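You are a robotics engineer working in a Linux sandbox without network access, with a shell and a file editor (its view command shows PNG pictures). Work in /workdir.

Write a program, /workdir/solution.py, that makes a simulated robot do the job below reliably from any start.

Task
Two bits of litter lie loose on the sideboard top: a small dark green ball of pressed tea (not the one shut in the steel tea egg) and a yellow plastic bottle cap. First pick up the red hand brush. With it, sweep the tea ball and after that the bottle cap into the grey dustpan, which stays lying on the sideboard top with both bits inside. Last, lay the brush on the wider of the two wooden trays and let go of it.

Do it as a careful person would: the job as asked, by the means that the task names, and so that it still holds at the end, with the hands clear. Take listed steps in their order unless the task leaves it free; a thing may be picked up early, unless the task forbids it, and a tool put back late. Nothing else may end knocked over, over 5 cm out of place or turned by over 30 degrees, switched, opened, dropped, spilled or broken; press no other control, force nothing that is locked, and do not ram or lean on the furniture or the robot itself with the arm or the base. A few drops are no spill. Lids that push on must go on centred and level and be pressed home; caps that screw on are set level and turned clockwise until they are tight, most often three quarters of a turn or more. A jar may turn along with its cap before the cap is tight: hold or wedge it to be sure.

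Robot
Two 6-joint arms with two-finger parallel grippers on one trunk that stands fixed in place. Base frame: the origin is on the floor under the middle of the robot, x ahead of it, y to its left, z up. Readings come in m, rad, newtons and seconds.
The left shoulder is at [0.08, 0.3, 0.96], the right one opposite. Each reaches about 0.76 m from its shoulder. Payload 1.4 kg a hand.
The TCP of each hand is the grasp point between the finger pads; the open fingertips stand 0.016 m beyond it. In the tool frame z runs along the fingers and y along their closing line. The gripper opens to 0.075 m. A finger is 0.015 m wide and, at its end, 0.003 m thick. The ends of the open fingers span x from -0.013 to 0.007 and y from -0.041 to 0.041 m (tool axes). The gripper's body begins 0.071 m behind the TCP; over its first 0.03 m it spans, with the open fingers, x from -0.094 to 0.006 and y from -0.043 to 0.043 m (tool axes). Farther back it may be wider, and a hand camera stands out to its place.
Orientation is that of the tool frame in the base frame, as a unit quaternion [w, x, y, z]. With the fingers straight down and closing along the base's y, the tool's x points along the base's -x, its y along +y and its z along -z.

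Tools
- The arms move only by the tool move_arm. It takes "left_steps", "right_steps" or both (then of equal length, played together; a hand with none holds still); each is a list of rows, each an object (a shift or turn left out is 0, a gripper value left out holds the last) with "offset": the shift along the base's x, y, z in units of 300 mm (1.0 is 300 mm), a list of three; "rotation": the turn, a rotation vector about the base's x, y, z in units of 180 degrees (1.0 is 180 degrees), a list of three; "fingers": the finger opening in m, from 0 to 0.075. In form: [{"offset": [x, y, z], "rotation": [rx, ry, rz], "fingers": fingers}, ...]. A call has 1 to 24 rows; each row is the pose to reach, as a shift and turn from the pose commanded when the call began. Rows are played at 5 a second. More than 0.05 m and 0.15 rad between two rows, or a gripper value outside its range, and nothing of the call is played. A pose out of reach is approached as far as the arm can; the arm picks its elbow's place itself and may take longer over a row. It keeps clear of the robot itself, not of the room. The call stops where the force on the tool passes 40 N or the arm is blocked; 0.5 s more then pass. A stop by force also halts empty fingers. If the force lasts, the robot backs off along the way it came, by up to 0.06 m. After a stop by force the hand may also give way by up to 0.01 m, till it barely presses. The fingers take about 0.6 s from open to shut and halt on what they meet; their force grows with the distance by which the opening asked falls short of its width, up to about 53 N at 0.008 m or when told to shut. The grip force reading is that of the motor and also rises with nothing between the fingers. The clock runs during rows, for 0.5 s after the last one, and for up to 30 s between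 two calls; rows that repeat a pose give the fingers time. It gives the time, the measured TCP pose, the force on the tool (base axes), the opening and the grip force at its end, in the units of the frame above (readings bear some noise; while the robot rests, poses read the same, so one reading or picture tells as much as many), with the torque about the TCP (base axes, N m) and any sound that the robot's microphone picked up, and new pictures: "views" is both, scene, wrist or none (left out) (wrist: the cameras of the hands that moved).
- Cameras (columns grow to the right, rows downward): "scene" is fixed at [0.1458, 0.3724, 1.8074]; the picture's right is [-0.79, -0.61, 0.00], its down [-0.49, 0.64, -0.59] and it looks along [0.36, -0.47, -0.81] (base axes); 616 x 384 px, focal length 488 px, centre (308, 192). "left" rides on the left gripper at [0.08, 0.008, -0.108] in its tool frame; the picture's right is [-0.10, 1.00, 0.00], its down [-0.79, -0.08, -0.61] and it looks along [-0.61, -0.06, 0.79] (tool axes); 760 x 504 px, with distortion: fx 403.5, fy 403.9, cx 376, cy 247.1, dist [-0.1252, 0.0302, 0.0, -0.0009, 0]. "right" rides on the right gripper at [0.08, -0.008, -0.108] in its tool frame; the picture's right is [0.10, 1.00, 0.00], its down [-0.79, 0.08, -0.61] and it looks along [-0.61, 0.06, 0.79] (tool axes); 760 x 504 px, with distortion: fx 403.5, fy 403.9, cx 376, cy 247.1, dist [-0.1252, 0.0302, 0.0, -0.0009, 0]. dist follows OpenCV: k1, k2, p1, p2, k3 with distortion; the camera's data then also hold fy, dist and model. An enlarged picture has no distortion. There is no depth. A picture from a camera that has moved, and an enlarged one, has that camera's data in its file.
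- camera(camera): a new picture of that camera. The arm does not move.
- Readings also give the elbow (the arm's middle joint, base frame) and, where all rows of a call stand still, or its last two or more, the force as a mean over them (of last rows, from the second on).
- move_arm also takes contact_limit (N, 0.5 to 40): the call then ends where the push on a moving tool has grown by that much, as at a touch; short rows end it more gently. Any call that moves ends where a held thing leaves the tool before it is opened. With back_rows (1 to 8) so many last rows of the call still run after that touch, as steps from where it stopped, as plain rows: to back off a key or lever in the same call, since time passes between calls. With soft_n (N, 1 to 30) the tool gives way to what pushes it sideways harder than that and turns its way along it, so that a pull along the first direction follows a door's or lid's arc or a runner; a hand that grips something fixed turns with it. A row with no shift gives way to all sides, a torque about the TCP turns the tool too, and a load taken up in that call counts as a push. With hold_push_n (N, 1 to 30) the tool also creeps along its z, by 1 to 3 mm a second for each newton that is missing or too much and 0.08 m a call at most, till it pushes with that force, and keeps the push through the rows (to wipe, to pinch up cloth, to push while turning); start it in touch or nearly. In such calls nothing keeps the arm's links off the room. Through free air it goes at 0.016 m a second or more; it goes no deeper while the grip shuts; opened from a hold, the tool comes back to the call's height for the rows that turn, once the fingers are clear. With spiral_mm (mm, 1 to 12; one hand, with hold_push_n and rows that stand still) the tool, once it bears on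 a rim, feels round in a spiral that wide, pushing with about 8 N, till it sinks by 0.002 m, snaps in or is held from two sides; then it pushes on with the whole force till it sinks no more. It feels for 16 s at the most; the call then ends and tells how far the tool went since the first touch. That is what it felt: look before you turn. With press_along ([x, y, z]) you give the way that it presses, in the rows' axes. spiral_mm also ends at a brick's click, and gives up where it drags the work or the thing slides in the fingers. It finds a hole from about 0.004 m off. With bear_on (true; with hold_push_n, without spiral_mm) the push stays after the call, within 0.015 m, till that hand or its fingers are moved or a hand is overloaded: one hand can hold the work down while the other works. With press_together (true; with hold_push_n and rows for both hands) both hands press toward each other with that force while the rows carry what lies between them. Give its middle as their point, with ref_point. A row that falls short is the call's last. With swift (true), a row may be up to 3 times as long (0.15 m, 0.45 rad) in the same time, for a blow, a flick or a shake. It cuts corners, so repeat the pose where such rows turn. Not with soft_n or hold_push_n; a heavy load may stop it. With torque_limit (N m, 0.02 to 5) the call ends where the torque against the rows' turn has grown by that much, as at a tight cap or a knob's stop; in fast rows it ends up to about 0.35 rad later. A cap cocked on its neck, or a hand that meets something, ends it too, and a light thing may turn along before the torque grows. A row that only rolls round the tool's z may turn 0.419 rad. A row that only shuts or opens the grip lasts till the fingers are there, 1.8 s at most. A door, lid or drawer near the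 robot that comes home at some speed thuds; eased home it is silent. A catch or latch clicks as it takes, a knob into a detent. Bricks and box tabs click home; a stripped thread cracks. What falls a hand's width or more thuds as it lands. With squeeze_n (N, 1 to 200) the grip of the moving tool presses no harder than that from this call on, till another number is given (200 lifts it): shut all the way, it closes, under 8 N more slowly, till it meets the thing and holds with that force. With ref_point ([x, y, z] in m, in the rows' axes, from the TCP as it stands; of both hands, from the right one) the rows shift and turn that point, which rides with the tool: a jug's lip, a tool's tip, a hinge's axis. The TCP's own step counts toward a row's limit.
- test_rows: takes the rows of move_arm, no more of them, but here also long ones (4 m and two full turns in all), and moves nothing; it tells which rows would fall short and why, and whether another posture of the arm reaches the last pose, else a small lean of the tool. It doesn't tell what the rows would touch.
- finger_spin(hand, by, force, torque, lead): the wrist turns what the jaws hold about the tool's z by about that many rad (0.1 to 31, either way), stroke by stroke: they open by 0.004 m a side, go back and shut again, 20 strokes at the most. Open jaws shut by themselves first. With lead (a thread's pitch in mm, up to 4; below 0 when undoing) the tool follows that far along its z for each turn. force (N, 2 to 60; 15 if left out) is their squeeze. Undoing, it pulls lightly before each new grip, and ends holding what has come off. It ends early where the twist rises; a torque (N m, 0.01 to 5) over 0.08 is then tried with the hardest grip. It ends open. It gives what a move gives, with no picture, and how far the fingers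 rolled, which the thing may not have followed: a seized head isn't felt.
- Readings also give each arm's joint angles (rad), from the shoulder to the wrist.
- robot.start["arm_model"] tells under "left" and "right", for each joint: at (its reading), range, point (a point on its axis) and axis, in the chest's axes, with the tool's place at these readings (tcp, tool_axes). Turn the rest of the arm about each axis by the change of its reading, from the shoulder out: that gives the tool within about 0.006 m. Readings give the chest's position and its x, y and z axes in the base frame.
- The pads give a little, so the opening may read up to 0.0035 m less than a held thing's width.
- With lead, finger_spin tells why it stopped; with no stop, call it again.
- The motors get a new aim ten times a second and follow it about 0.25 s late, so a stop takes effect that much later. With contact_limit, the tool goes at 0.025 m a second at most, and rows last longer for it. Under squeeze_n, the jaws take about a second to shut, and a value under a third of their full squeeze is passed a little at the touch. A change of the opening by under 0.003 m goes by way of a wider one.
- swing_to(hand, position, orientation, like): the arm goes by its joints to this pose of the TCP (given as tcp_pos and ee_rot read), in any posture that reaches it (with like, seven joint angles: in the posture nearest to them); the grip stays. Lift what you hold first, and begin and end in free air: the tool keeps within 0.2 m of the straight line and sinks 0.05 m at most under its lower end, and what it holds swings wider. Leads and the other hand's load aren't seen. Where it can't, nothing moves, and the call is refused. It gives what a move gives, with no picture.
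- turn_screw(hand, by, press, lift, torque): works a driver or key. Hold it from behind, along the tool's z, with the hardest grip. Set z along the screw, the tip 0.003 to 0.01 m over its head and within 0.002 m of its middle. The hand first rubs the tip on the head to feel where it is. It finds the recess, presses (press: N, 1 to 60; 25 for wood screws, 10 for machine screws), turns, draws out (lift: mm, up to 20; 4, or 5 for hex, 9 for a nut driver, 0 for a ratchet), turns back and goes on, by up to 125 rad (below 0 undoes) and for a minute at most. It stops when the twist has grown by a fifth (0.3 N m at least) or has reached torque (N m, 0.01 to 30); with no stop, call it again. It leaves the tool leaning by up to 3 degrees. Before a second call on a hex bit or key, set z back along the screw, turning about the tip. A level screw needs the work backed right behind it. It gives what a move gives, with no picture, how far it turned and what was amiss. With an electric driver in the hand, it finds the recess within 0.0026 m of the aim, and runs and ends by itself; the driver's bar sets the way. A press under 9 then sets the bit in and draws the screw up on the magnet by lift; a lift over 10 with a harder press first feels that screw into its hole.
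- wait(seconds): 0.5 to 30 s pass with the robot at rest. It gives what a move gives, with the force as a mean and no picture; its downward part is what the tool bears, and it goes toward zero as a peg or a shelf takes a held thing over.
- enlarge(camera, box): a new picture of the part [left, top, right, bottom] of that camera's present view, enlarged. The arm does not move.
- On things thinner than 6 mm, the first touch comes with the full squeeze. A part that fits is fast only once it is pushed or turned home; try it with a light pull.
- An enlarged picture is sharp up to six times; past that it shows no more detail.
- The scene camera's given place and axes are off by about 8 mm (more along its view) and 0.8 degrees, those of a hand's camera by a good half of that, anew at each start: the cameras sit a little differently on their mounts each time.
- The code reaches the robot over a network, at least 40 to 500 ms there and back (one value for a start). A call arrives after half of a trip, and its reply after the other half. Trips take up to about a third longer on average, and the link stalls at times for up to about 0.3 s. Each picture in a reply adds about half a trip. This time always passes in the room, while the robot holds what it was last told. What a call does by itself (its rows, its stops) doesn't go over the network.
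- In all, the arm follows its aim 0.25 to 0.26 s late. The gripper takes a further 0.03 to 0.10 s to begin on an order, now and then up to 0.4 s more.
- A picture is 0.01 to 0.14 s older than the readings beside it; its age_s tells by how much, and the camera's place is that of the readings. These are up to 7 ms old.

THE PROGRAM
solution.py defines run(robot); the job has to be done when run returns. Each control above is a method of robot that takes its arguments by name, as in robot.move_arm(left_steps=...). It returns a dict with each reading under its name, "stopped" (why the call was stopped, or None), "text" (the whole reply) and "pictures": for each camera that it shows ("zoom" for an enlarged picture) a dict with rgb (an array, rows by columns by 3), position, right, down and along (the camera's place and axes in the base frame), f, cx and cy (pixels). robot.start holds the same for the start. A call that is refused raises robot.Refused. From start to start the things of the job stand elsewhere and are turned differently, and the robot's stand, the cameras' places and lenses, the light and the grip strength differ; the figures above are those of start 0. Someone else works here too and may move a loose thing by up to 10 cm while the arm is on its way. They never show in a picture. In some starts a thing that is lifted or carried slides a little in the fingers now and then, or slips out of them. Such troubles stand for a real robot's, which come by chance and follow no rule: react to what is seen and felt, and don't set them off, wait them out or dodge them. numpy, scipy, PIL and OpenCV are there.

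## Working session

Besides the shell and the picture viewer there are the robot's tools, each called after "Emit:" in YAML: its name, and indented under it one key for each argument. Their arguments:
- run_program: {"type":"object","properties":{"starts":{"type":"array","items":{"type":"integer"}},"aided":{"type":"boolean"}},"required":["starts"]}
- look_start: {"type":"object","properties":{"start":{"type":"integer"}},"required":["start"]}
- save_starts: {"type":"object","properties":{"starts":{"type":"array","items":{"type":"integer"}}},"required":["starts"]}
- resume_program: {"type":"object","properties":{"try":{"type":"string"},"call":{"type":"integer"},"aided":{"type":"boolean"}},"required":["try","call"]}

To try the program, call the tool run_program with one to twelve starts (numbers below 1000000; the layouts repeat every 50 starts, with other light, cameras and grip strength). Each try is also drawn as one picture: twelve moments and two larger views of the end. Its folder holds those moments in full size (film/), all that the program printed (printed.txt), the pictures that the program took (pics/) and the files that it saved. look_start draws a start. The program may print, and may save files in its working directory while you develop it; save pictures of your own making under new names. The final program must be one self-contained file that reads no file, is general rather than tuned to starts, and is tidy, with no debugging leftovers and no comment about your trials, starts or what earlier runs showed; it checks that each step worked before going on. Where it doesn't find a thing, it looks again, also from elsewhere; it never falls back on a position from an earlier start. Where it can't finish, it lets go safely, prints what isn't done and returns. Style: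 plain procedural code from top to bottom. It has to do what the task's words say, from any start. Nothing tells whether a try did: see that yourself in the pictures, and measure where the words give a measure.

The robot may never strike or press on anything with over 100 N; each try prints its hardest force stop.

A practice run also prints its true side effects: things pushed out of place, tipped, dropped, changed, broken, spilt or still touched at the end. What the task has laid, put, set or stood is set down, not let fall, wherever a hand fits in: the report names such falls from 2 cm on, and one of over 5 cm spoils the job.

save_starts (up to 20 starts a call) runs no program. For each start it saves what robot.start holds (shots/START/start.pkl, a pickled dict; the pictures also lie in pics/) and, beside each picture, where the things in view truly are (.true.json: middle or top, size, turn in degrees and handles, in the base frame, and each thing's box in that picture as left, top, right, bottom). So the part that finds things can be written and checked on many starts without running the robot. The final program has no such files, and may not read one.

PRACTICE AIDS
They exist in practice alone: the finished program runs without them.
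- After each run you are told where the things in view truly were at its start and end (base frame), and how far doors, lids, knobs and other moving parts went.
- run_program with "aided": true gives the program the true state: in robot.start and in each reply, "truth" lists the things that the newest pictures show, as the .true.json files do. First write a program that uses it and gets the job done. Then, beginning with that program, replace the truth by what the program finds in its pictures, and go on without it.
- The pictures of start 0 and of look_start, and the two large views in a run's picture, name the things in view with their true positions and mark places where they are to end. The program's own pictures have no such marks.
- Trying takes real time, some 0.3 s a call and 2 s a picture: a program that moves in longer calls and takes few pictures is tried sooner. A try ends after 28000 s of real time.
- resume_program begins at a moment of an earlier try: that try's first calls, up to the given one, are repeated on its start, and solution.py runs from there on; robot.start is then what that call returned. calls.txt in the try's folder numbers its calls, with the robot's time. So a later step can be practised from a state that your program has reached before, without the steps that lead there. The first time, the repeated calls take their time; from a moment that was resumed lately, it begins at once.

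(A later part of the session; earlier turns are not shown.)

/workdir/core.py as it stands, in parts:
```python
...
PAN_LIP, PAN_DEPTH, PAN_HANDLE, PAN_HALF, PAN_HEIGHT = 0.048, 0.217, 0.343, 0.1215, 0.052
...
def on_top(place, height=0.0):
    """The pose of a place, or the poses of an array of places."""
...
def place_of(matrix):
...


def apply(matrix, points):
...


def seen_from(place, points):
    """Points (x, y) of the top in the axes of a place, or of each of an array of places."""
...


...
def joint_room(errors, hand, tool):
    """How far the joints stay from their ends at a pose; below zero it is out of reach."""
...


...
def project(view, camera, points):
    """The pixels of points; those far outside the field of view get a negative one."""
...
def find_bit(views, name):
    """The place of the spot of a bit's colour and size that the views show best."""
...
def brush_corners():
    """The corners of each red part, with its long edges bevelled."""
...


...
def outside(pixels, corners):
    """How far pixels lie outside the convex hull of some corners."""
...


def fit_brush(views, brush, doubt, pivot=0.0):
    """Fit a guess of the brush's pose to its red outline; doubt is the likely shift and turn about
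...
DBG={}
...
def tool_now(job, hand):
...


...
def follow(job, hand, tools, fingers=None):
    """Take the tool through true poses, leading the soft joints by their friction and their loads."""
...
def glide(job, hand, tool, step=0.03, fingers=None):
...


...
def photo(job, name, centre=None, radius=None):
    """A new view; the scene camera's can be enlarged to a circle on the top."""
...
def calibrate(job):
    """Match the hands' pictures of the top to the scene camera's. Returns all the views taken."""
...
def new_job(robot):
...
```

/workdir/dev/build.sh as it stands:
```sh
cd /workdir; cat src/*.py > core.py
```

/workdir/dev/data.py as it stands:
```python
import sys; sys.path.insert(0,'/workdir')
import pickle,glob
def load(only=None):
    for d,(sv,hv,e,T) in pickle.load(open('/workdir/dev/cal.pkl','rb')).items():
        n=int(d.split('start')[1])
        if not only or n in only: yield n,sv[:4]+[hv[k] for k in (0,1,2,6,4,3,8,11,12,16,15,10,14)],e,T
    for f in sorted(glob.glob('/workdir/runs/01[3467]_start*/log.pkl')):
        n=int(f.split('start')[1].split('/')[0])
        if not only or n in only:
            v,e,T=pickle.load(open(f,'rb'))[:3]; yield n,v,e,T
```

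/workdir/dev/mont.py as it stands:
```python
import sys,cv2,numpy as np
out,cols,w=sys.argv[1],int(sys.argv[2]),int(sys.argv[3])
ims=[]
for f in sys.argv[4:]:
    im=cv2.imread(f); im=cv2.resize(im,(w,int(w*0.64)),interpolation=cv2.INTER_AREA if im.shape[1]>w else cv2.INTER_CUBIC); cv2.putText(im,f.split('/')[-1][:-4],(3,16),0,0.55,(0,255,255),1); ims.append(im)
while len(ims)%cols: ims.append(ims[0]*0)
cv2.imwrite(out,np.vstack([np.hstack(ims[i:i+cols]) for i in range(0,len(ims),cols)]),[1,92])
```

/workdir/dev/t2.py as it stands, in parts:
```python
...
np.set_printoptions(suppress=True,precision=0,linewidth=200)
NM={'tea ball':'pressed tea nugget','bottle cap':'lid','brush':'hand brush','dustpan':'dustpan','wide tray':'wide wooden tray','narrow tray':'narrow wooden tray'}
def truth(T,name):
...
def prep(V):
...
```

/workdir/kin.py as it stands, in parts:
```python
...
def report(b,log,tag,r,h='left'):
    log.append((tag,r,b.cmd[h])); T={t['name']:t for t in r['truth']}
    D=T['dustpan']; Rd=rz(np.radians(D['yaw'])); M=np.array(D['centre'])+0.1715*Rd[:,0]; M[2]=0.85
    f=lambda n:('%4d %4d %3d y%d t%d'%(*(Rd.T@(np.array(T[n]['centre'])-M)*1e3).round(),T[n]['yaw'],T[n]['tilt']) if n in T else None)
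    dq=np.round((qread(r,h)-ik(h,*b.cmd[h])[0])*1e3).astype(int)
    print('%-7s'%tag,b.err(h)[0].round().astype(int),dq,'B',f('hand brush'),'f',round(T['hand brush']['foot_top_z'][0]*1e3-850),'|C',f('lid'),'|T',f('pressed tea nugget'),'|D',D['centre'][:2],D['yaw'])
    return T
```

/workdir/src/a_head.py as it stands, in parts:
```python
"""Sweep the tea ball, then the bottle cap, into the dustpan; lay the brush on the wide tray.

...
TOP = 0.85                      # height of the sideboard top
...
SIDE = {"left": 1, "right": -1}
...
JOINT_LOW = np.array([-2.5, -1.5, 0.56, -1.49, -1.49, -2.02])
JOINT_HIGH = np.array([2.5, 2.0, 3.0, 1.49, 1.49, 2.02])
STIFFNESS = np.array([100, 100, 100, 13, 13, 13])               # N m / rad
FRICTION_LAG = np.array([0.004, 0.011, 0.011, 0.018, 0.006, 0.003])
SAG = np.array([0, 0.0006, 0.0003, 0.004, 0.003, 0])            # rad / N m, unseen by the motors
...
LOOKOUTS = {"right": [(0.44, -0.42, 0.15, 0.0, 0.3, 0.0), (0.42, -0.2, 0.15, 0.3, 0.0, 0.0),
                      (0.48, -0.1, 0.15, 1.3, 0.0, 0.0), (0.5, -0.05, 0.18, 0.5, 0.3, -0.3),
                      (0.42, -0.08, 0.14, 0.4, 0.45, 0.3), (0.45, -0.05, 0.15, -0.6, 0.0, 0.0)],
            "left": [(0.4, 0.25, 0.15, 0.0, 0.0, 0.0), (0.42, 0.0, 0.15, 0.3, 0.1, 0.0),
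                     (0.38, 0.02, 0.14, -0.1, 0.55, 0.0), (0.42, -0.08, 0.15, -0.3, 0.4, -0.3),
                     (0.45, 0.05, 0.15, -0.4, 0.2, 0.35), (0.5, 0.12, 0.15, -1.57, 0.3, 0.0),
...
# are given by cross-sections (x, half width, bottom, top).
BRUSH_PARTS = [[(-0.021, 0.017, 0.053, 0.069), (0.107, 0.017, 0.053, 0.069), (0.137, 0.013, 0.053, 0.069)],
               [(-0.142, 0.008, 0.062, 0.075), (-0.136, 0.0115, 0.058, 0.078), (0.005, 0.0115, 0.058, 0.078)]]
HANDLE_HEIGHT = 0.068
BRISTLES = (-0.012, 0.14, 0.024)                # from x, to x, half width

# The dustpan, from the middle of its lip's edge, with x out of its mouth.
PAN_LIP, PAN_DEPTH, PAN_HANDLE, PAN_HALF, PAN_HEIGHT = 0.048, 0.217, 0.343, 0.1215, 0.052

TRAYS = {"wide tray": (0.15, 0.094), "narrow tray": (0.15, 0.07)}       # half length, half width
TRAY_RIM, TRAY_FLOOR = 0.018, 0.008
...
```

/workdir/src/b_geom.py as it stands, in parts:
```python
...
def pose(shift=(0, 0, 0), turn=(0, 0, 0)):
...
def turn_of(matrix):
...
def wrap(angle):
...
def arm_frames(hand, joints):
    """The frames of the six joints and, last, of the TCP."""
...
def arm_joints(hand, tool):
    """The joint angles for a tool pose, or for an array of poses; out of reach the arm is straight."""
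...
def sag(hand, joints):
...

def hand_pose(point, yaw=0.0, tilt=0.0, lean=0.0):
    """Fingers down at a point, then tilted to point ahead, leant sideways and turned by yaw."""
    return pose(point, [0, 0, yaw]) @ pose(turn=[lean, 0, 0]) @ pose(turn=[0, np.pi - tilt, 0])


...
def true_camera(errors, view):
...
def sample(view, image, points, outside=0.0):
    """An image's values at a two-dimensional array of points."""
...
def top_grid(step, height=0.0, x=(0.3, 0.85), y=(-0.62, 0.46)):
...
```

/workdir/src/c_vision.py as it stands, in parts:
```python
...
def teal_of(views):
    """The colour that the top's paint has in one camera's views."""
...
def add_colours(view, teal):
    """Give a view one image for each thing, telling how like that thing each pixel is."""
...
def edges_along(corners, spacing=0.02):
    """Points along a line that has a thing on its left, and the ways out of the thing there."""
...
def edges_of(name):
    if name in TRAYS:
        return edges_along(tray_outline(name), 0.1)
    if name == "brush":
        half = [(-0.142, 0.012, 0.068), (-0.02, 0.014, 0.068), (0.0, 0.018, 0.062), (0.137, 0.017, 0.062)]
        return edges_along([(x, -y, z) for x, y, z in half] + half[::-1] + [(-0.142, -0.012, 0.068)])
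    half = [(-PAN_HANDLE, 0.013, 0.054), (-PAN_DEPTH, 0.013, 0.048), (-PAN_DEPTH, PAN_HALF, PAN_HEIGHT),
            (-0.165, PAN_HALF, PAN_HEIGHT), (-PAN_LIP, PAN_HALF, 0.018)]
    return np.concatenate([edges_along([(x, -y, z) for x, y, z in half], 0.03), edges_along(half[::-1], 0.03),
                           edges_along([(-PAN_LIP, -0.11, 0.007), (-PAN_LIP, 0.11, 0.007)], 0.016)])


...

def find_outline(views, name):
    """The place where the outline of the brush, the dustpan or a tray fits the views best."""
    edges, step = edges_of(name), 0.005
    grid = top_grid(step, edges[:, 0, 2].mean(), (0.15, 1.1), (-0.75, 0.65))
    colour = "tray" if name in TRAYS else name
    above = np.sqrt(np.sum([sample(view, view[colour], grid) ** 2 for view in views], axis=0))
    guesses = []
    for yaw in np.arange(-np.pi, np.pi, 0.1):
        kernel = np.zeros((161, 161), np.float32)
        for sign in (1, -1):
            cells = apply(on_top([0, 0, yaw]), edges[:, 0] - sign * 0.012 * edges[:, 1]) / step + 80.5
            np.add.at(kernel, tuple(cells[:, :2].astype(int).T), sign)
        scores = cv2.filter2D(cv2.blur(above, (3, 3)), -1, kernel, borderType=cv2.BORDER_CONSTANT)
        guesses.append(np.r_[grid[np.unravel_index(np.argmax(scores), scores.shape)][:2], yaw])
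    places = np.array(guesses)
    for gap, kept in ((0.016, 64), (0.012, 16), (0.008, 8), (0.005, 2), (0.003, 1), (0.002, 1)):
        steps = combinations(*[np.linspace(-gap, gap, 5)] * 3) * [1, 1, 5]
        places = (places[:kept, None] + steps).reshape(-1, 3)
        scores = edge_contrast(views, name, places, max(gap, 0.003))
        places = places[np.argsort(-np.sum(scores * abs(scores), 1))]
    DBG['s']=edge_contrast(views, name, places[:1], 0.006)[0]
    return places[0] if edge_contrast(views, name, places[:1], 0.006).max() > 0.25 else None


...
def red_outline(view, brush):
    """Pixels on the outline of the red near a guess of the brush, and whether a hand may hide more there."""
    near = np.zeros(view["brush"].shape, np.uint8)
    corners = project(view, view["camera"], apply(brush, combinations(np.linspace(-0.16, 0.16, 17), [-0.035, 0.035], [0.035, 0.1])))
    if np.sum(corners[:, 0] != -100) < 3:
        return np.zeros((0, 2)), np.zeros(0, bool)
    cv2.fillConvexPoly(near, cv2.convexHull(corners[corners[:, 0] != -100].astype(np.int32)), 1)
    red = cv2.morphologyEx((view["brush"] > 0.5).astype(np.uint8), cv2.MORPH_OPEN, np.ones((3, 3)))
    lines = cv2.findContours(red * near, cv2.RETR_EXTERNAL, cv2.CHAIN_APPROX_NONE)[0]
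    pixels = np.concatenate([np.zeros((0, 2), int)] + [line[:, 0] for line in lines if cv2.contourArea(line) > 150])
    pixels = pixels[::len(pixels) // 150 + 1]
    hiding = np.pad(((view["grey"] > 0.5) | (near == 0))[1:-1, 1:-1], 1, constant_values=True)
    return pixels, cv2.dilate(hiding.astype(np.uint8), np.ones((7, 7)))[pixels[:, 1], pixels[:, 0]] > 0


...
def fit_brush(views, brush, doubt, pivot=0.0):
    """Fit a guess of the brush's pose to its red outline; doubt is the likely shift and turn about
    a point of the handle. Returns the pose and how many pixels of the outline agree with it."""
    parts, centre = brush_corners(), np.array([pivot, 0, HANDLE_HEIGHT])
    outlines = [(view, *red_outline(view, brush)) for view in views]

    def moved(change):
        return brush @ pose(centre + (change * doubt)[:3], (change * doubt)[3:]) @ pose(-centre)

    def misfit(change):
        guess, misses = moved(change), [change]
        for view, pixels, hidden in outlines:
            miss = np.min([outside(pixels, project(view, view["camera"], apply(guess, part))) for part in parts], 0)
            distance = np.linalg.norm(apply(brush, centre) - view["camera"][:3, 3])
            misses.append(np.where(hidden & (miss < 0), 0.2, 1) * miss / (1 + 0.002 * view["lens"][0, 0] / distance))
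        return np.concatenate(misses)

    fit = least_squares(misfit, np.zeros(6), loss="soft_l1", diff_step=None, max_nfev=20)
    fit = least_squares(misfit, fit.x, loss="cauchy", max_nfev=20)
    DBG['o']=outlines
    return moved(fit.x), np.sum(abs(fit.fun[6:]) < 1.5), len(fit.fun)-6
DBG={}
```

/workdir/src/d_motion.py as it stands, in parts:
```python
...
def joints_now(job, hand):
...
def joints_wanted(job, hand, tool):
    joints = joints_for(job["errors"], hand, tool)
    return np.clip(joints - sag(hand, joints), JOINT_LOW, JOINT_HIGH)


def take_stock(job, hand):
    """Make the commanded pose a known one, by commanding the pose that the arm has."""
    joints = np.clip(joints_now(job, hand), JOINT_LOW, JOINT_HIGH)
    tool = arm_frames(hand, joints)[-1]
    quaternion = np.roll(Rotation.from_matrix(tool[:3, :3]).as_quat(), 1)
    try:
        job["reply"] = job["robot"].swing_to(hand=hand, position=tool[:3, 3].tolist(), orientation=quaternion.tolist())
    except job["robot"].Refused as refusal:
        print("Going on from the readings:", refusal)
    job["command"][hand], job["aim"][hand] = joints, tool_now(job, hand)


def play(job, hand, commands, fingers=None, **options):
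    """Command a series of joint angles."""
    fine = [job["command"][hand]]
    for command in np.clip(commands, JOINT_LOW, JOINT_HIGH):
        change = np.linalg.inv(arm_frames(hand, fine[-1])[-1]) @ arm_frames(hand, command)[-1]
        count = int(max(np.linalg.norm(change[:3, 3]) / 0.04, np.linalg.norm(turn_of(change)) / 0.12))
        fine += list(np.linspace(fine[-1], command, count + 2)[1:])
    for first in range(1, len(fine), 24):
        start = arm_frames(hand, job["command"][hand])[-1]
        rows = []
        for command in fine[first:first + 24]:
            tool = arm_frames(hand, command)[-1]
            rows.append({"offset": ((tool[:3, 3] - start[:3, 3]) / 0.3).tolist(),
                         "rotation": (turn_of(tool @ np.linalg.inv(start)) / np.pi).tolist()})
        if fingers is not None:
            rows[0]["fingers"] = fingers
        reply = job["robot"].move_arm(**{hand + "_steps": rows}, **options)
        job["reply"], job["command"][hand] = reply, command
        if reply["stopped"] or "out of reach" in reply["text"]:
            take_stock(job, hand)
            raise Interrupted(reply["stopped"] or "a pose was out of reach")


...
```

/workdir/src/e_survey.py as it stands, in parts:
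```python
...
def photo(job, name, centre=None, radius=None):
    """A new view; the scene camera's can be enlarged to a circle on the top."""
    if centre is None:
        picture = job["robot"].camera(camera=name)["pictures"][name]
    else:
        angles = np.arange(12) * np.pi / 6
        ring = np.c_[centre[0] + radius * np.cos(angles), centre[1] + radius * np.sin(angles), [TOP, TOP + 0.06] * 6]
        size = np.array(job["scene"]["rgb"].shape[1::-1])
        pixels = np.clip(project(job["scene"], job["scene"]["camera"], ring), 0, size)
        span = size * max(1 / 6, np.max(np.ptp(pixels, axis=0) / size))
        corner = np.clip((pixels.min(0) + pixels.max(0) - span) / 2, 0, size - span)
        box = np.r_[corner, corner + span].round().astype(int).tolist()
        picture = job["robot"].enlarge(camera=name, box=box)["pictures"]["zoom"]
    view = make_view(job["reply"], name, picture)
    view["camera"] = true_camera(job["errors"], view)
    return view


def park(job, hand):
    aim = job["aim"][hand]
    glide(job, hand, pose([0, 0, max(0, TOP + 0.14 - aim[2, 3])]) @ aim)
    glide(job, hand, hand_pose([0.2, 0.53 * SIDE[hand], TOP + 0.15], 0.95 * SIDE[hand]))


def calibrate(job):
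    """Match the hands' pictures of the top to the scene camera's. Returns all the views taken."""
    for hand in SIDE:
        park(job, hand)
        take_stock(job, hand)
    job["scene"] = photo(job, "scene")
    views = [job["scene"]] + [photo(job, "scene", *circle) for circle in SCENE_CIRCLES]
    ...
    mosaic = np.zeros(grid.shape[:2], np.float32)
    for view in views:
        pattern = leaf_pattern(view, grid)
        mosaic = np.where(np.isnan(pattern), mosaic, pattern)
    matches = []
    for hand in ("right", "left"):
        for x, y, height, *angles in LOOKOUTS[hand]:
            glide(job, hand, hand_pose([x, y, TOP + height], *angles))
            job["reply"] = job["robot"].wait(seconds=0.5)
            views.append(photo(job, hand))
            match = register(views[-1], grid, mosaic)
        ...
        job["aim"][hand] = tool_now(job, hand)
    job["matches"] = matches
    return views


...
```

```bash
cd /workdir; cat > dev/t6.py <<'EOF'
from t2 import *
np.set_printoptions(precision=1)
data=[]; keep=[]
for n,V,e,T in load([56,51,126,102,117,121,133,135,122,129]):
    prep(V); off=(find_bit(V[1:],'bottle cap')-truth(T,'bottle cap')+find_bit(V[1:],'tea ball')-truth(T,'tea ball'))/2; off[2]=0
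    vs=[V[k] for k in (1,3,7,10,11,12,15,16)]
    B=on_top(truth(T,'brush')+off); t=time.time()
    B2,g,m=fit_brush(vs,B,np.array([.01,.01,.006,.001,.03,.05]))
    B2=on_top(place_of(B2))
    data+=[({k:v[k] for k in('camera','lens','dist')},p[~h],B2) for v,p,h in DBG['o'] if (~h).sum()>10]
    if n in(117,135): keep+=[({k:V[i][k] for k in('camera','lens','dist','rgb')},B2) for i in (1,10,16)]
def parts(x):
    x=x/1e3
    return [[(x[0],x[1],x[2],x[3]),(0.107,x[1],x[2],x[3]),(x[4],x[5],x[2],x[3])],[(x[6],x[7],x[8],x[9]),(-0.13,x[10],x[11],x[12]),(-0.07,x[13],x[14],x[15]),(0.005,x[16],x[17],x[18])]]
x0=np.array([-17,17,47,62,137,13,-142,8,60,72,10,58,74,11.5,55,72,10,48,68.])
def f(x):
    core.BRUSH_PARTS=parts(x); P=core.brush_corners(); r=[(x-x0)/2]
    for v,p,B in data:
        r.append(np.min([outside(p,project(v,v['camera'],apply(B,q))) for q in P],0)/(1+0.002*v['lens'][0,0]/np.linalg.norm(B[:3,3]-v['camera'][:3,3])))
    return np.concatenate(r)
print(np.median(abs(f(x0)))); r=least_squares(f,x0,loss='cauchy',f_scale=.5,max_nfev=25,diff_step=1e-3); print(np.median(abs(f(r.x))),[np.array(p)*1e3 for p in parts(r.x)])
ims=[]
for v,B in keep:
    im=v['rgb'].copy()
    for q in core.brush_corners(): cv2.polylines(im,[cv2.convexHull((project(v,v['camera'],apply(B,q))*8).astype(np.int32))],True,(0,255,255),1,shift=3)
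    ims.append(cv2.resize(im,(616,400),interpolation=cv2.INTER_AREA))
cv2.imwrite('dev/a.png',np.vstack([np.hstack(ims[:3]),np.hstack(ims[3:])])[...,::-1])
EOF
python dev/t6.py
```

```text
0.5819033335885826
0.27657189786466163 [array([[-16.9,  17.7,  45.7,  59.2],
       [107. ,  17.7,  45.7,  59.2],
       [137.7,  13.3,  45.7,  59.2]]), array([[-141.6,    8.1,   63.1,   71.6],
       [-130. ,    9.8,   60.1,   74.1],
       [ -70. ,   11.3,   53.9,   72. ],
       [   5. ,    4.1,   40.1,   48. ]])]
```

View /workdir/dev/a.png

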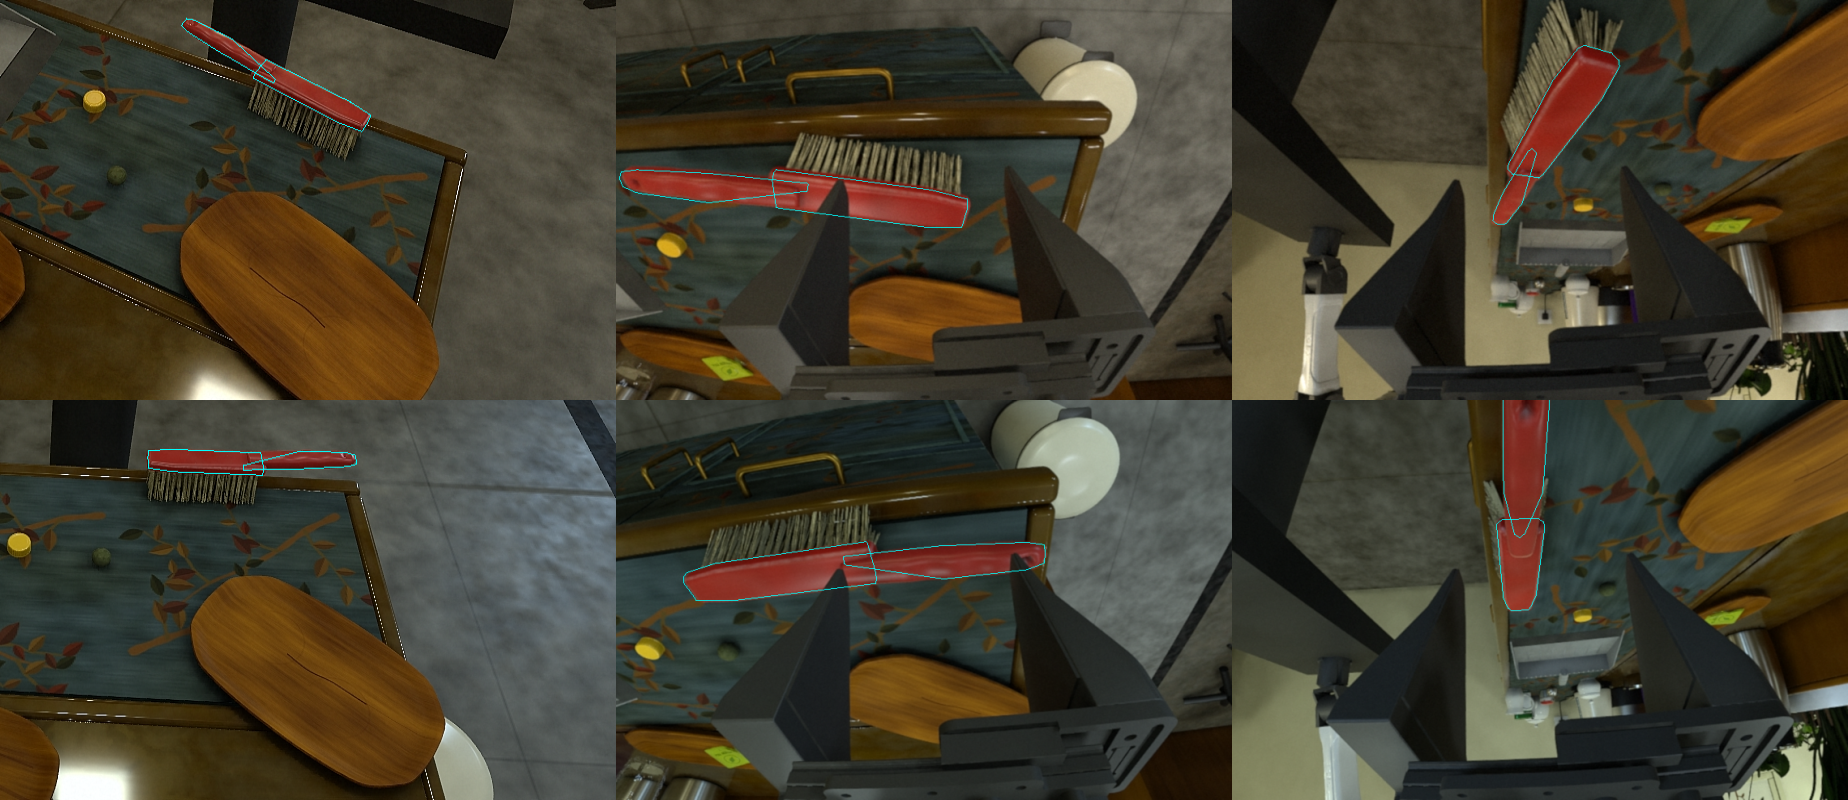

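```bash
cd /workdir; python - <<'EOF'
s=open('src/a_head.py').read()
a=s.index('BRUSH_PARTS = '); b=s.index('BRISTLES = ')
s=s[:a]+'''BRUSH_PARTS = [[(-0.017, 0.0177, 0.046, 0.059), (0.107, 0.0177, 0.046, 0.059), (0.138, 0.0133, 0.046, 0.059)],
               [(-0.142, 0.008, 0.062, 0.072), (-0.13, 0.01, 0.059, 0.075), (-0.07, 0.0113, 0.054, 0.072),
                (0.005, 0.0095, 0.049, 0.064)]]
HANDLE_HEIGHT = 0.063
BRUSH_WEIGHT = 1.5
'''+s[b:]
s=s.replace("0.048, 0.217, 0.343, 0.1215, 0.052","0.047, 0.218, 0.343, 0.1235, 0.048")
s=s.replace("[0.004, 0.011, 0.011, 0.018, 0.006, 0.003]","[0.004, 0.011, 0.011, 0.012, 0.006, 0.003]")
open('src/a_head.py','w').write(s)
s=open('src/c_vision.py').read()
s=s.replace("half = [(-0.142, 0.012, 0.068), (-0.02, 0.014, 0.068), (0.0, 0.018, 0.062), (0.137, 0.017, 0.062)]\n        return edges_along([(x, -y, z) for x, y, z in half] + half[::-1] + [(-0.142, -0.012, 0.068)])",
"half = [(-0.142, 0.012, 0.067), (-0.025, 0.012, 0.059), (-0.015, 0.019, 0.053), (0.138, 0.018, 0.053)]\n        return edges_along(half[:1] + [(x, -y, z) for x, y, z in half] + half[::-1])")
s=s.replace('''def find_outline(views, name):
    """The place where the outline of the brush, the dustpan or a tray fits the views best."""''','''def find_outline(views, name, centre=(0.55, 0), nearest=0.0, farthest=0.55):
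    """The place, so far from a centre, where the outline of the brush, the dustpan or a tray fits best."""''')
s=s.replace('''    guesses = []
''','''    distance = np.linalg.norm(grid[..., :2] - centre[:2], axis=-1)
    allowed, guesses = (nearest <= distance) & (distance <= farthest), []
''')
s=s.replace("grid[np.unravel_index(np.argmax(scores), scores.shape)][:2], yaw","grid[allowed][np.argmax(scores[allowed]), :2], yaw")
s=s.replace("[0.035, 0.1]","[0.025, 0.095]").replace(" diff_step=None,","")
s=s.replace("return moved(fit.x), np.sum(abs(fit.fun[6:]) < 1.5), len(fit.fun)-6\n",'''return moved(fit.x), np.sum(abs(fit.fun[6:]) < 1)


def find_brush(views):
    """The pose of the brush as it stands on its bristles."""
    place = find_outline(views, "brush")
    if place is None:
        return None
    doubt = np.array([0.02, 0.02, 0.002, 0.01, 0.01, 0.1])
    brush, agreeing = max((fit_brush(views, on_top(place + [0, 0, flip]), doubt) for flip in (0, np.pi)), key=lambda fit: fit[1])
    return brush if agreeing > 60 else None


def find_front_edge(views):
    """The x at which the top's wooden front rim begins."""
    grid = top_grid(0.002, 0, (0.2, 0.6), (-0.3, 0.3))
    wood = np.sum([np.median(sample(view, view["wood"], grid), axis=1) for view in views], axis=0)
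    return grid[np.argmax(np.correlate(wood, [-1] * 5 + [1] * 10 + [-1] * 5)) + 5, 0, 0]
''')
open('src/c_vision.py','w').write(s)

s=open('src/b_geom.py').read()
s=s.replace('''def hand_pose(''','''def within_limits(joints):
    """The nearest joint angles inside the limits; a straight arm is drawn back along itself."""
    too_straight = max(0, JOINT_LOW[2] - joints[2])
    return np.clip(joints + too_straight * np.array([0, -0.5, 1, -0.5, 0, 0]), JOINT_LOW, JOINT_HIGH)


def hand_pose(''')
open('src/b_geom.py','w').write(s)
s=open('src/d_motion.py').read()
s=s.replace("np.clip(joints - sag(hand, joints), JOINT_LOW, JOINT_HIGH)","within_limits(joints - sag(hand, joints))")
s=s.replace("np.clip(joints_now(job, hand), JOINT_LOW, JOINT_HIGH)","within_limits(joints_now(job, hand))")
s=s.replace("np.clip(commands, JOINT_LOW, JOINT_HIGH)","map(within_limits, commands)")
s+='''

def rest(job, hand, rows=2, fingers=None, **options):
    play(job, hand, [job["command"][hand]] * rows, fingers, **options)


def settle(job, hand):
    """Nudge the joints until their readings show the free tool at its aim."""
    wanted = joints_wanted(job, hand, job["aim"][hand])
    for _ in range(3):
        joints = joints_now(job, hand)
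        miss = np.linalg.inv(arm_frames(hand, wanted)[-1]) @ arm_frames(hand, joints)[-1]
        if np.linalg.norm(miss[:3, 3]) < 0.003 and np.linalg.norm(turn_of(miss)) < 0.015:
            return
        play(job, hand, [job["command"][hand] + wanted - joints] * 2)


def raised(tool, height):
    return pose([0, 0, height]) @ tool
'''
open('src/d_motion.py','w').write(s)
s=open('src/e_survey.py').read()
s=s.replace('''            job["reply"] = job["robot"].wait(seconds=0.5)\n''','''            rest(job, hand, 1)\n''')
s=s.replace('''    view["camera"] = true_camera(job["errors"], view)
    return view''','''    view["camera"] = true_camera(job["errors"], view)
    if "teal" in job:
        add_colours(view, job["teal"][name])
    return view''')
s=s.replace('''    for view in views:
        view["camera"] = true_camera(job["errors"], view)
''','''    for view in views:
        view["camera"] = true_camera(job["errors"], view)
    job["teal"] = {name: teal_of([view for view in views if view["name"] == name]) for name in ("scene", *SIDE)}
    for view in views:
        add_colours(view, job["teal"][view["name"]])
''').replace('''    job["matches"] = matches\n    return views''','''    return views[1:]''')
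s=s.replace("pose([0, 0, max(0, TOP + 0.14 - aim[2, 3])]) @ aim","raised(aim, max(0, TOP + 0.14 - aim[2, 3]))")
open('src/e_survey.py','w').write(s)
EOF
bash dev/build.sh
cat > dev/t4.py <<'EOF'
from t2 import *
for h in SIDE:
    for x,y,z,*a in LOOKOUTS[h]:
        T=hand_pose([x,y,TOP+z],*a); q=arm_joints(h,T); print(h,q[2:4]*100,(arm_frames(h,within_limits(q))[-1]-T)[:3,3]*1e3,end=';')
print()
for n,V,e,T in load():
    prep(V); off=find_bit(V[1:],'bottle cap')-truth(T,'bottle cap'); off[2]=0; t=time.time()
    f=lambda p,name:np.r_[(p-truth(T,name)-off)[:2]*1e3,np.degrees(wrap((p-truth(T,name))[2]*(k:=1+('tray' in name)))/k)]
    w=find_outline(V[1:],'wide tray'); nr=find_outline(V[1:],'narrow tray',w,0.16,0.7)
    print(n,f(w,'wide tray'),f(nr,'narrow tray'),[f(place_of(b),'brush') if (b:=find_brush(vs)) is not None else None for vs in(V[1:4],V[1:])].__repr__().replace('array',''),round((find_front_edge(V[1:])-off[0]-T['lid']['centre'][0])*1e3),round(time.time()-t,1))
EOF
python dev/t4.py
```

```text
left [116. 151.] [ 5. -1. -1.];left [ 24. 183.] [ 13.  -9. -13.];left [145.  93.] [0. 0. 0.];left [ 72. 116.] [ 0. -0.  0.];left [ 24. 177.] [  4.  -3. -12.];left [ 24. 179.] [16. -6. -5.];left [122. 143.] [-0.  0.  0.];right [126. 120.] [-0.  0.  0.];right [ 92. 160.] [25.  7. -3.];right [ 24. 186.] [ 13.   7. -21.];right [ 24. 164.] [-31. -22. -23.];right [149.  88.] [0. 0. 0.];right [ 24. 188.] [ 24.  13. -13.];
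56 [0. 1. 0.] [-0.  0.  0.] [([-6.,  2., -1.]), ([4., 4., 0.])] -150 5.6
4 [ 5. -1. -2.] [-5. -4. -1.] [([ 7.,  0., -1.]), ([ 10., -10.,  -1.])] -148 5.4
18 [ 1. -0.  0.] [-3. -0.  0.] [([-1., -1., -1.]), ([ 3., -0., -1.])] -150 5.5
51 [ 3. -1.  0.] [-0. -0. -0.] [([ 2., -3., -0.]), ([ 6., -2., -0.])] -148 5.7
122 [ 3. -1. -0.] [-2. -1. -0.] [([ 3., -2., -0.]), ([ 9., -2., -0.])] -148 6.0Traceback (most recent call last):
  File "/workdir/dev/t4.py", line 10, in <module>
    print(n,f(w,'wide tray'),f(nr,'narrow tray'),[f(place_of(b),'brush') if (b:=find_brush(vs)) is not None else None for vs in(V[1:4],V[1:])].__repr__().replace('array',''),round((find_front_edge(V[1:])-off[0]-T['lid']['centre'][0])*1e3),round(time.time()-t,1))
                             ~^^^^^^^^^^^^^^^^^^
  File "/workdir/dev/t4.py", line 8, in <lambda>
    f=lambda p,name:np.r_[(p-truth(T,name)-off)[:2]*1e3,np.degrees(wrap((p-truth(T,name))[2]*(k:=1+('tray' in name)))/k)]
                           ~^~~~~~~~~~~~~~
TypeError: unsupported operand type(s) for -: 'NoneType' and 'float'
```

```bash
cd /workdir; cat >> src/a_head.py <<'EOF'

CARRY = 0.05                    # height of the bristles while the brush is carried
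EOF
cat > src/g_brush.py <<'EOF'


# ---------------------------------------------------------------- taking the brush and setting it down

def handle_grip(x, yaw, tilt, lean=0.0):
    """The tool's pose, in the brush's frame, for a grip on the handle."""
    return hand_pose([x, 0, HANDLE_HEIGHT - 0.002 - 0.075 * (x + 0.07)], yaw, tilt, lean)


def bear_brush(job, push=(0, 0, 0)):
    """Have the left arm allow for the brush's weight and for a push of its bristles."""
    middle, bristles = apply(np.linalg.inv(job["grip"]), [[0.02, 0, 0.05], [0.064, 0, 0]])
    job["efforts"]["left"] = [(middle, [0, 0, BRUSH_WEIGHT]), (bristles, push)]


def brush_in_hand(job):
    return tool_now(job, "left") @ np.linalg.inv(job["grip"])


def move_brush(job, place, height, step=0.025):
    glide(job, "left", on_top(place, height) @ job["grip"], step)


def grasp_brush(job, brush, grip):
    """Close on the handle; False if a look from just above shows that the brush is no longer there."""
    glide(job, "left", raised(brush @ grip, 0.09), fingers=0.075)
    glide(job, "left", raised(brush @ grip, 0.05), 0.015)
    seen = find_brush([photo(job, "left"), photo(job, "scene", brush[:2, 3], 0.25)])
    if seen is None or np.abs(apply(seen, [[-0.1, 0, 0], [0.1, 0, 0]]) - apply(brush, [[-0.1, 0, 0], [0.1, 0, 0]])).max() > 0.025:
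        return False
    glide(job, "left", seen @ grip, 0.008, fingers=0.06)
    settle(job, "left")
    rest(job, "left", 5, fingers=0.0)
    job["grip"] = grip
    bear_brush(job)
    move_brush(job, place_of(seen), CARRY, 0.01)
    return True


def check_grip(job):
    """See how the brush sits in the fingers now."""
    brush = brush_in_hand(job)
    views = [photo(job, "left"), photo(job, "right"), photo(job, "scene", brush[:2, 3], 0.22)]
    brush, agreeing = fit_brush(views, brush, np.array([0.008, 0.003, 0.005, 0.08, 0.1, 0.03]), job["grip"][0, 3])
    job["grip"] = np.linalg.inv(brush) @ tool_now(job, "left")
    return agreeing
EOF
cat > src/h_pan.py <<'EOF'


# ---------------------------------------------------------------- steadying the dustpan

def wall_grip(y, tilt):
    """The tool's pose, in the dustpan's frame, for a pinch on its back wall."""
    return hand_pose([0.002 - PAN_DEPTH, y, PAN_HEIGHT - 0.01], -np.pi / 2, tilt)


def press_pan(job, force):
    middle = apply(np.linalg.inv(job["pinch"]), [-PAN_DEPTH / 2, 0, 0])
    job["efforts"]["right"] = [(middle, [0, 0, -force])]
    follow(job, "right", [job["aim"]["right"]] * 2)


def pinch_pan(job, pan, pinch):
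    glide(job, "right", on_top(pan, 0.1) @ pinch, fingers=0.045)
    glide(job, "right", on_top(pan, 0.04) @ pinch, 0.015)
    glide(job, "right", on_top(pan) @ pinch, 0.008)
    settle(job, "right")
    rest(job, "right", 5, fingers=0.0)
    job["pinch"] = pinch


def slide_pan(job, pan):
    glide(job, "right", on_top(pan) @ job["pinch"], 0.01)
    settle(job, "right")
EOF
bash dev/build.sh
cat > dbg.py <<'EOF'
import sys,pickle; sys.path.insert(0,'/workdir')
import core
from core import *
np.set_printoptions(suppress=True,precision=0,linewidth=200)
NM={'tea ball':'pressed tea nugget','bottle cap':'lid','brush':'hand brush','dustpan':'dustpan','wide tray':'wide wooden tray'}
def truth(T,name):
    t=T[NM[name]]; p=np.r_[t['centre'][:2],np.radians(t['yaw'])]
    if name=='dustpan': p[:2]+=0.1715*np.array([np.cos(p[2]),np.sin(p[2])])
    return p
def save(job,name):
    pickle.dump({k:v for k,v in job.items() if k!='robot'},open(name+'.pkl','wb'))
def load(robot,f):
    job=pickle.load(open('/workdir/runs/'+f+'.pkl','rb')); job['robot']=robot; return job
def rep(job,tag,hand='left',at=None,rad=0.2):
    r=job['robot']; got=[]
    class R:
        def camera(s,**k): got.append(r.camera(**k)); return got[-1]
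        def enlarge(s,**k): got.append(r.enlarge(**k)); return got[-1]
    v=photo({**{k:job[k] for k in('scene','reply','errors')},'robot':R()},'scene',at,rad); cv2.imwrite('z_%s.png'%tag,v['rgb'][...,::-1])
    T=job.setdefault('T',{}); T.update({t['name']:t for t in got[0]['truth']})
    P=truth(T,'dustpan'); s='%-7s'%tag
    for n in('brush','bottle cap','tea ball'):
        t=T[NM[n]]; x,y=seen_from(P,t['centre']); s+=' %s %d %d f%d y%d t%d |'%(n[-3:],x[0]*1e3,y[0]*1e3,round(t['foot_top_z'][0]*1e3-850),t['yaw'],t['tilt'])
    t=T['dustpan']; s+=' pan %.3f %.3f y%d t%d f%d/%d'%(*P[:2],t['yaw'],t['tilt'],*[round(z*1e3-850) for z in t['foot_top_z']])
    print(s,'dq',(joints_now(job,hand)-joints_wanted(job,hand,job['aim'][hand]))*1e3,'w%.1f'%(job['reply'][hand+'_width']*1e3))
    return T
EOF
cat > solution.py <<'EOF'
import sys; sys.path.insert(0,'/workdir')
from dbg import *
def run(robot):
    job=new_job(robot); V=calibrate(job)
    B=find_brush(V); job['pan']=P=find_outline(V,'dustpan'); job['cap']=find_bit(V,'bottle cap'); job['tea']=find_bit(V,'tea ball')
    rep(job,'start'); save(job,'j0')
    g=handle_grip(-0.075,0,0.65); print('room',joint_room(job['errors'],'left',B@g)*100)
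    print(grasp_brush(job,B,g)); rep(job,'lift',at=B[:2,3])
    def chk():
        n=check_grip(job); d=g@np.linalg.inv(job['grip']); print('grip',n,apply(d,g[:3,3])[0]*1e3-g[:3,3]*1e3,np.degrees(turn_of(d))*10,'bristles',(apply(brush_in_hand(job),[[-.012,0,0],[.14,0,0]])[:,2]-TOP)*1e3)
    chk()
    move_brush(job,[0.45,0.1,-0.4],CARRY); rep(job,'carry',at=(.45,.1)); chk(); save(job,'j1')
    pg=wall_grip(0.06,0.4); print('room',joint_room(job['errors'],'right',on_top(P)@pg)*100)
    c=apply(on_top(P),[-.15,0,0])[0]
    pinch_pan(job,P,pg); rep(job,'pinch','right',c); photo(job,'right')
    press_pan(job,3); rep(job,'press','right',c); save(job,'j2')
    press_pan(job,1); slide_pan(job,P+[-0.07,0,-0.35]); rep(job,'slide','right',c); print(P*1e3)
    press_pan(job,3); rep(job,'press2','right',c); photo(job,'right'); save(job,'j3')
EOF
```

```text
(no output)
```

Emit:
run_program:
  starts: [4,133]
  aided: true

```text
start 4: the program ran to its end; ended at 138 s after 85 calls; force stops 0; side effects: dustpan was pushed out of place; dustpan is still touched; hand brush is still touched; picture: runs/016_start4/film.png
truly, at the start (base frame, m): hand brush middle [0.41, 0.305, 0.889], turned -73.0 degrees; pressed tea nugget middle [0.664, 0.056, 0.859], turned -97.0 degrees; dustpan middle [0.59, -0.258, 0.882], turned 90.0 degrees; lid middle [0.52, -0.02, 0.856], turned -90.0 degrees; wide wooden tray middle [0.705, 0.292, 0.859], turned -98.0 degrees; middle left sideboard drawer middle [0.537, -0.289, 0.715], slid to 0.0 (shut 0.0, open 0.32); narrow wooden tray middle [0.802, -0.107, 0.859], turned -105.0 degrees
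truly, at the end (base frame, m): hand brush middle [0.441, 0.118, 0.925], turned -22.0 degrees; pressed tea nugget middle [0.664, 0.056, 0.859], turned -97.0 degrees; dustpan middle [0.46, -0.251, 0.882], turned 70.0 degrees; lid middle [0.52, -0.02, 0.856], turned -90.0 degrees; wide wooden tray middle [0.705, 0.292, 0.859], turned -98.0 degrees; middle left sideboard drawer middle [0.537, -0.289, 0.715], slid to 0.0 (shut 0.0, open 0.32); far left sideboard drawer middle [0.537, 0.194, 0.715], slid to 0.0 (shut 0.0, open 0.32); narrow wooden tray middle [0.802, -0.107, 0.859], turned -105.0 degrees
truly, parts that move: middle left sideboard drawer slides from 0 (shut) to 320 (open) mm: 0 at the start, 0 to 0 on the way, 0 at the end; far left sideboard drawer slides from 0 (shut) to 320 (open) mm: 0 at the start, 0 to 0 on the way, 0 at the end
start   ush 391 180 f0 y-73 t0 | cap 66 69 f0 y-90 t0 | all 142 -74 f0 y-97 t0 | pan 0.590 -0.086 y90 t0 f0/64 dq [ 0.  0. -0. -0.  0.  0.] w75.0
room 35.168365166336855
True
lift    ush 394 181 f48 y-74 t1 | cap 66 69 f0 y-90 t0 | all 142 -74 f0 y-97 t0 | pan 0.590 -0.086 y90 t0 f0/64 dq [-1. 13. -4.  3. 13.  3.] w21.7
grip 236 [ 0. -1.  3.] [-60.  11.  -6.] bristles [47. 43.]
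carry   ush 205 148 f21 y-22 t8 | cap 66 69 f0 y-90 t0 | all 142 -74 f0 y-97 t0 | pan 0.590 -0.086 y90 t0 f0/64 dq [-3.  5. 16. 21. -2.  4.] w21.7
grip 231 [-1. -1.  4.] [-81.  56.  -1.] bristles [35. 17.]
room 83.35255190577307
pinch   ush 201 148 f22 y-22 t8 | cap 63 69 f0 y-90 t0 | all 139 -74 f0 y-97 t0 | pan 0.590 -0.083 y90 t0 f0/64 dq [ 5.  3.  8. -7. -1.  4.] w2.7
press   ush 201 148 f22 y-22 t8 | cap 63 69 f0 y-90 t0 | all 139 -74 f0 y-97 t0 | pan 0.590 -0.083 y90 t0 f0/64 dq [ 4.  4. 10. -7. -6.  0.] w2.7
slide   ush 168 144 f22 y-22 t8 | cap 65 23 f0 y-90 t0 | all 186 -85 f0 y-97 t0 | pan 0.520 -0.090 y70 t0 f0/64 dq [-0.  4.  2. -2. -6. -0.] w2.7
[ 585.  -96. 1563.]
press2  ush 168 144 f22 y-22 t8 | cap 66 22 f0 y-90 t0 | all 186 -86 f0 y-97 t0 | pan 0.519 -0.090 y70 t0 f0/64 dq [-2. -2. 10. -1. -5. -3.] w2.7

start 133: the program ran to its end; ended at 132 s after 86 calls; force stops 0; side effects: dustpan was pushed out of place; dustpan is still touched; hand brush is still touched; picture: runs/016_start133/film.png
truly, at the start (base frame, m): hand brush middle [0.492, 0.211, 0.889], turned -83.0 degrees; pressed tea nugget middle [0.674, 0.005, 0.859], turned 12.0 degrees; dustpan middle [0.64, -0.258, 0.882], turned 90.0 degrees; lid middle [0.57, -0.02, 0.856], turned -90.0 degrees; wide wooden tray middle [0.716, 0.183, 0.859], turned -172.0 degrees; middle left sideboard drawer middle [0.587, -0.289, 0.715], slid to 0.0 (shut 0.0, open 0.32); far left sideboard drawer middle [0.587, 0.194, 0.715], slid to 0.0 (shut 0.0, open 0.32)
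truly, at the end (base frame, m): hand brush middle [0.435, 0.112, 0.928], turned -23.0 degrees; pressed tea nugget middle [0.674, 0.005, 0.859], turned 12.0 degrees; dustpan middle [0.51, -0.25, 0.882], turned 70.0 degrees; lid middle [0.57, -0.02, 0.856], turned -90.0 degrees; wide wooden tray middle [0.716, 0.183, 0.859], turned -172.0 degrees; middle left sideboard drawer middle [0.587, -0.289, 0.715], slid to 0.0 (shut 0.0, open 0.32); far left sideboard drawer middle [0.587, 0.194, 0.715], slid to 0.0 (shut 0.0, open 0.32); narrow wooden tray middle [0.852, -0.107, 0.859], turned -105.0 degrees
truly, parts that move: middle left sideboard drawer slides from 0 (shut) to 320 (open) mm: 0 at the start, 0 to 0 on the way, 0 at the end; far left sideboard drawer slides from 0 (shut) to 320 (open) mm: 0 at the start, 0 to 0 on the way, 0 at the end
start   ush 297 148 f0 y-83 t0 | cap 66 70 f0 y-90 t0 | all 91 -34 f0 y12 t0 | pan 0.640 -0.086 y90 t0 f0/64 dq [ 0.  0. -0. -0.  0.  0.] w75.0
room 34.38528396561635
True
lift    ush 298 151 f44 y-83 t1 | cap 66 70 f0 y-90 t0 | all 91 -34 f0 y12 t0 | pan 0.640 -0.086 y90 t0 f0/64 dq [-3. 11. -0.  9.  7. -2.] w21.6
grip 216 [-1. -2.  1.] [-45.   9.  -4.] bristles [45. 41.]
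carry   ush 199 205 f33 y-23 t5 | cap 66 70 f0 y-90 t0 | all 91 -34 f0 y12 t0 | pan 0.640 -0.086 y90 t0 f0/64 dq [ 0.  5. 17. 25. -4.  6.] w21.6
grip 200 [-1. -1.  1.] [81. -8. -1.] bristles [41. 38.]
room 49.16305978216033
pinch   ush 195 205 f34 y-23 t5 | cap 62 70 f0 y-90 t0 | all 87 -34 f0 y12 t0 | pan 0.640 -0.082 y90 t0 f0/64 dq [ 3.  1. -1. -2.  1.  1.] w2.8
press   ush 195 205 f34 y-23 t5 | cap 62 70 f0 y-90 t0 | all 87 -34 f0 y12 t0 | pan 0.640 -0.082 y90 t0 f0/64 dq [ 5. -0.  3. -5. -5.  0.] w2.8
slide   ush 143 194 f34 y-23 t5 | cap 65 22 f0 y-90 t0 | all 124 -66 f0 y12 t0 | pan 0.569 -0.089 y70 t0 f0/64 dq [ -2.  -7.  10. -11.  -6.  -6.] w2.8
[ 642.  -91. 1568.]
press2  ush 143 194 f34 y-23 t5 | cap 65 22 f0 y-90 t0 | all 124 -66 f0 y12 t0 | pan 0.569 -0.089 y70 t0 f0/64 dq [  0.  -5.  10.  -9. -10.  -2.] w2.8
```

```bash
cd /workdir; ls runs/016_start133/pics | grep png | tail -22 | tr '\n' ' '; tail -32 runs/016_start133/calls.txt | tr '\n' ';'; cd runs; python ../dev/mont.py ../dev/a.jpg 4 470 $(ls 016_start133/pics/*left.png | tail -3) 016_start133/z_carry.png $(ls 016_start4/pics/*left.png | tail -3) 016_start4/z_carry.png $(ls 016_start4/pics/*right.png | tail -2) 016_start4/z_press2.png 016_start133/z_press2.png
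```

```text
048_left.png 051_left.png 055_left.png 059_left.png 063_left.png 068_scene.png 073_left.png 074_zoom.png 079_zoom.png 080_left.png 081_right.png 082_zoom.png 085_zoom.png 086_left.png 087_right.png 088_zoom.png 094_zoom.png 095_right.png 097_zoom.png 101_zoom.png 103_zoom.png 104_right.png 55 94.2 s camera;56 99.8 s move_arm;57 100.6 s move_arm;58 101.9 s move_arm;59 102.0 s camera;60 102.2 s enlarge;61 105.0 s move_arm;62 107.5 s move_arm;63 109.3 s move_arm;64 109.5 s enlarge;65 109.7 s camera;66 109.9 s camera;67 110.2 s enlarge;68 113.6 s move_arm;69 113.8 s enlarge;70 114.0 s camera;71 114.2 s camera;72 114.4 s enlarge;73 118.3 s move_arm;74 119.9 s move_arm;75 121.7 s move_arm;76 123.8 s move_arm;77 123.9 s enlarge;78 124.2 s camera;79 125.3 s move_arm;80 125.5 s enlarge;81 126.6 s move_arm;82 130.3 s move_arm;83 130.4 s enlarge;84 131.6 s move_arm;85 131.8 s enlarge;86 132.0 s camera;
```

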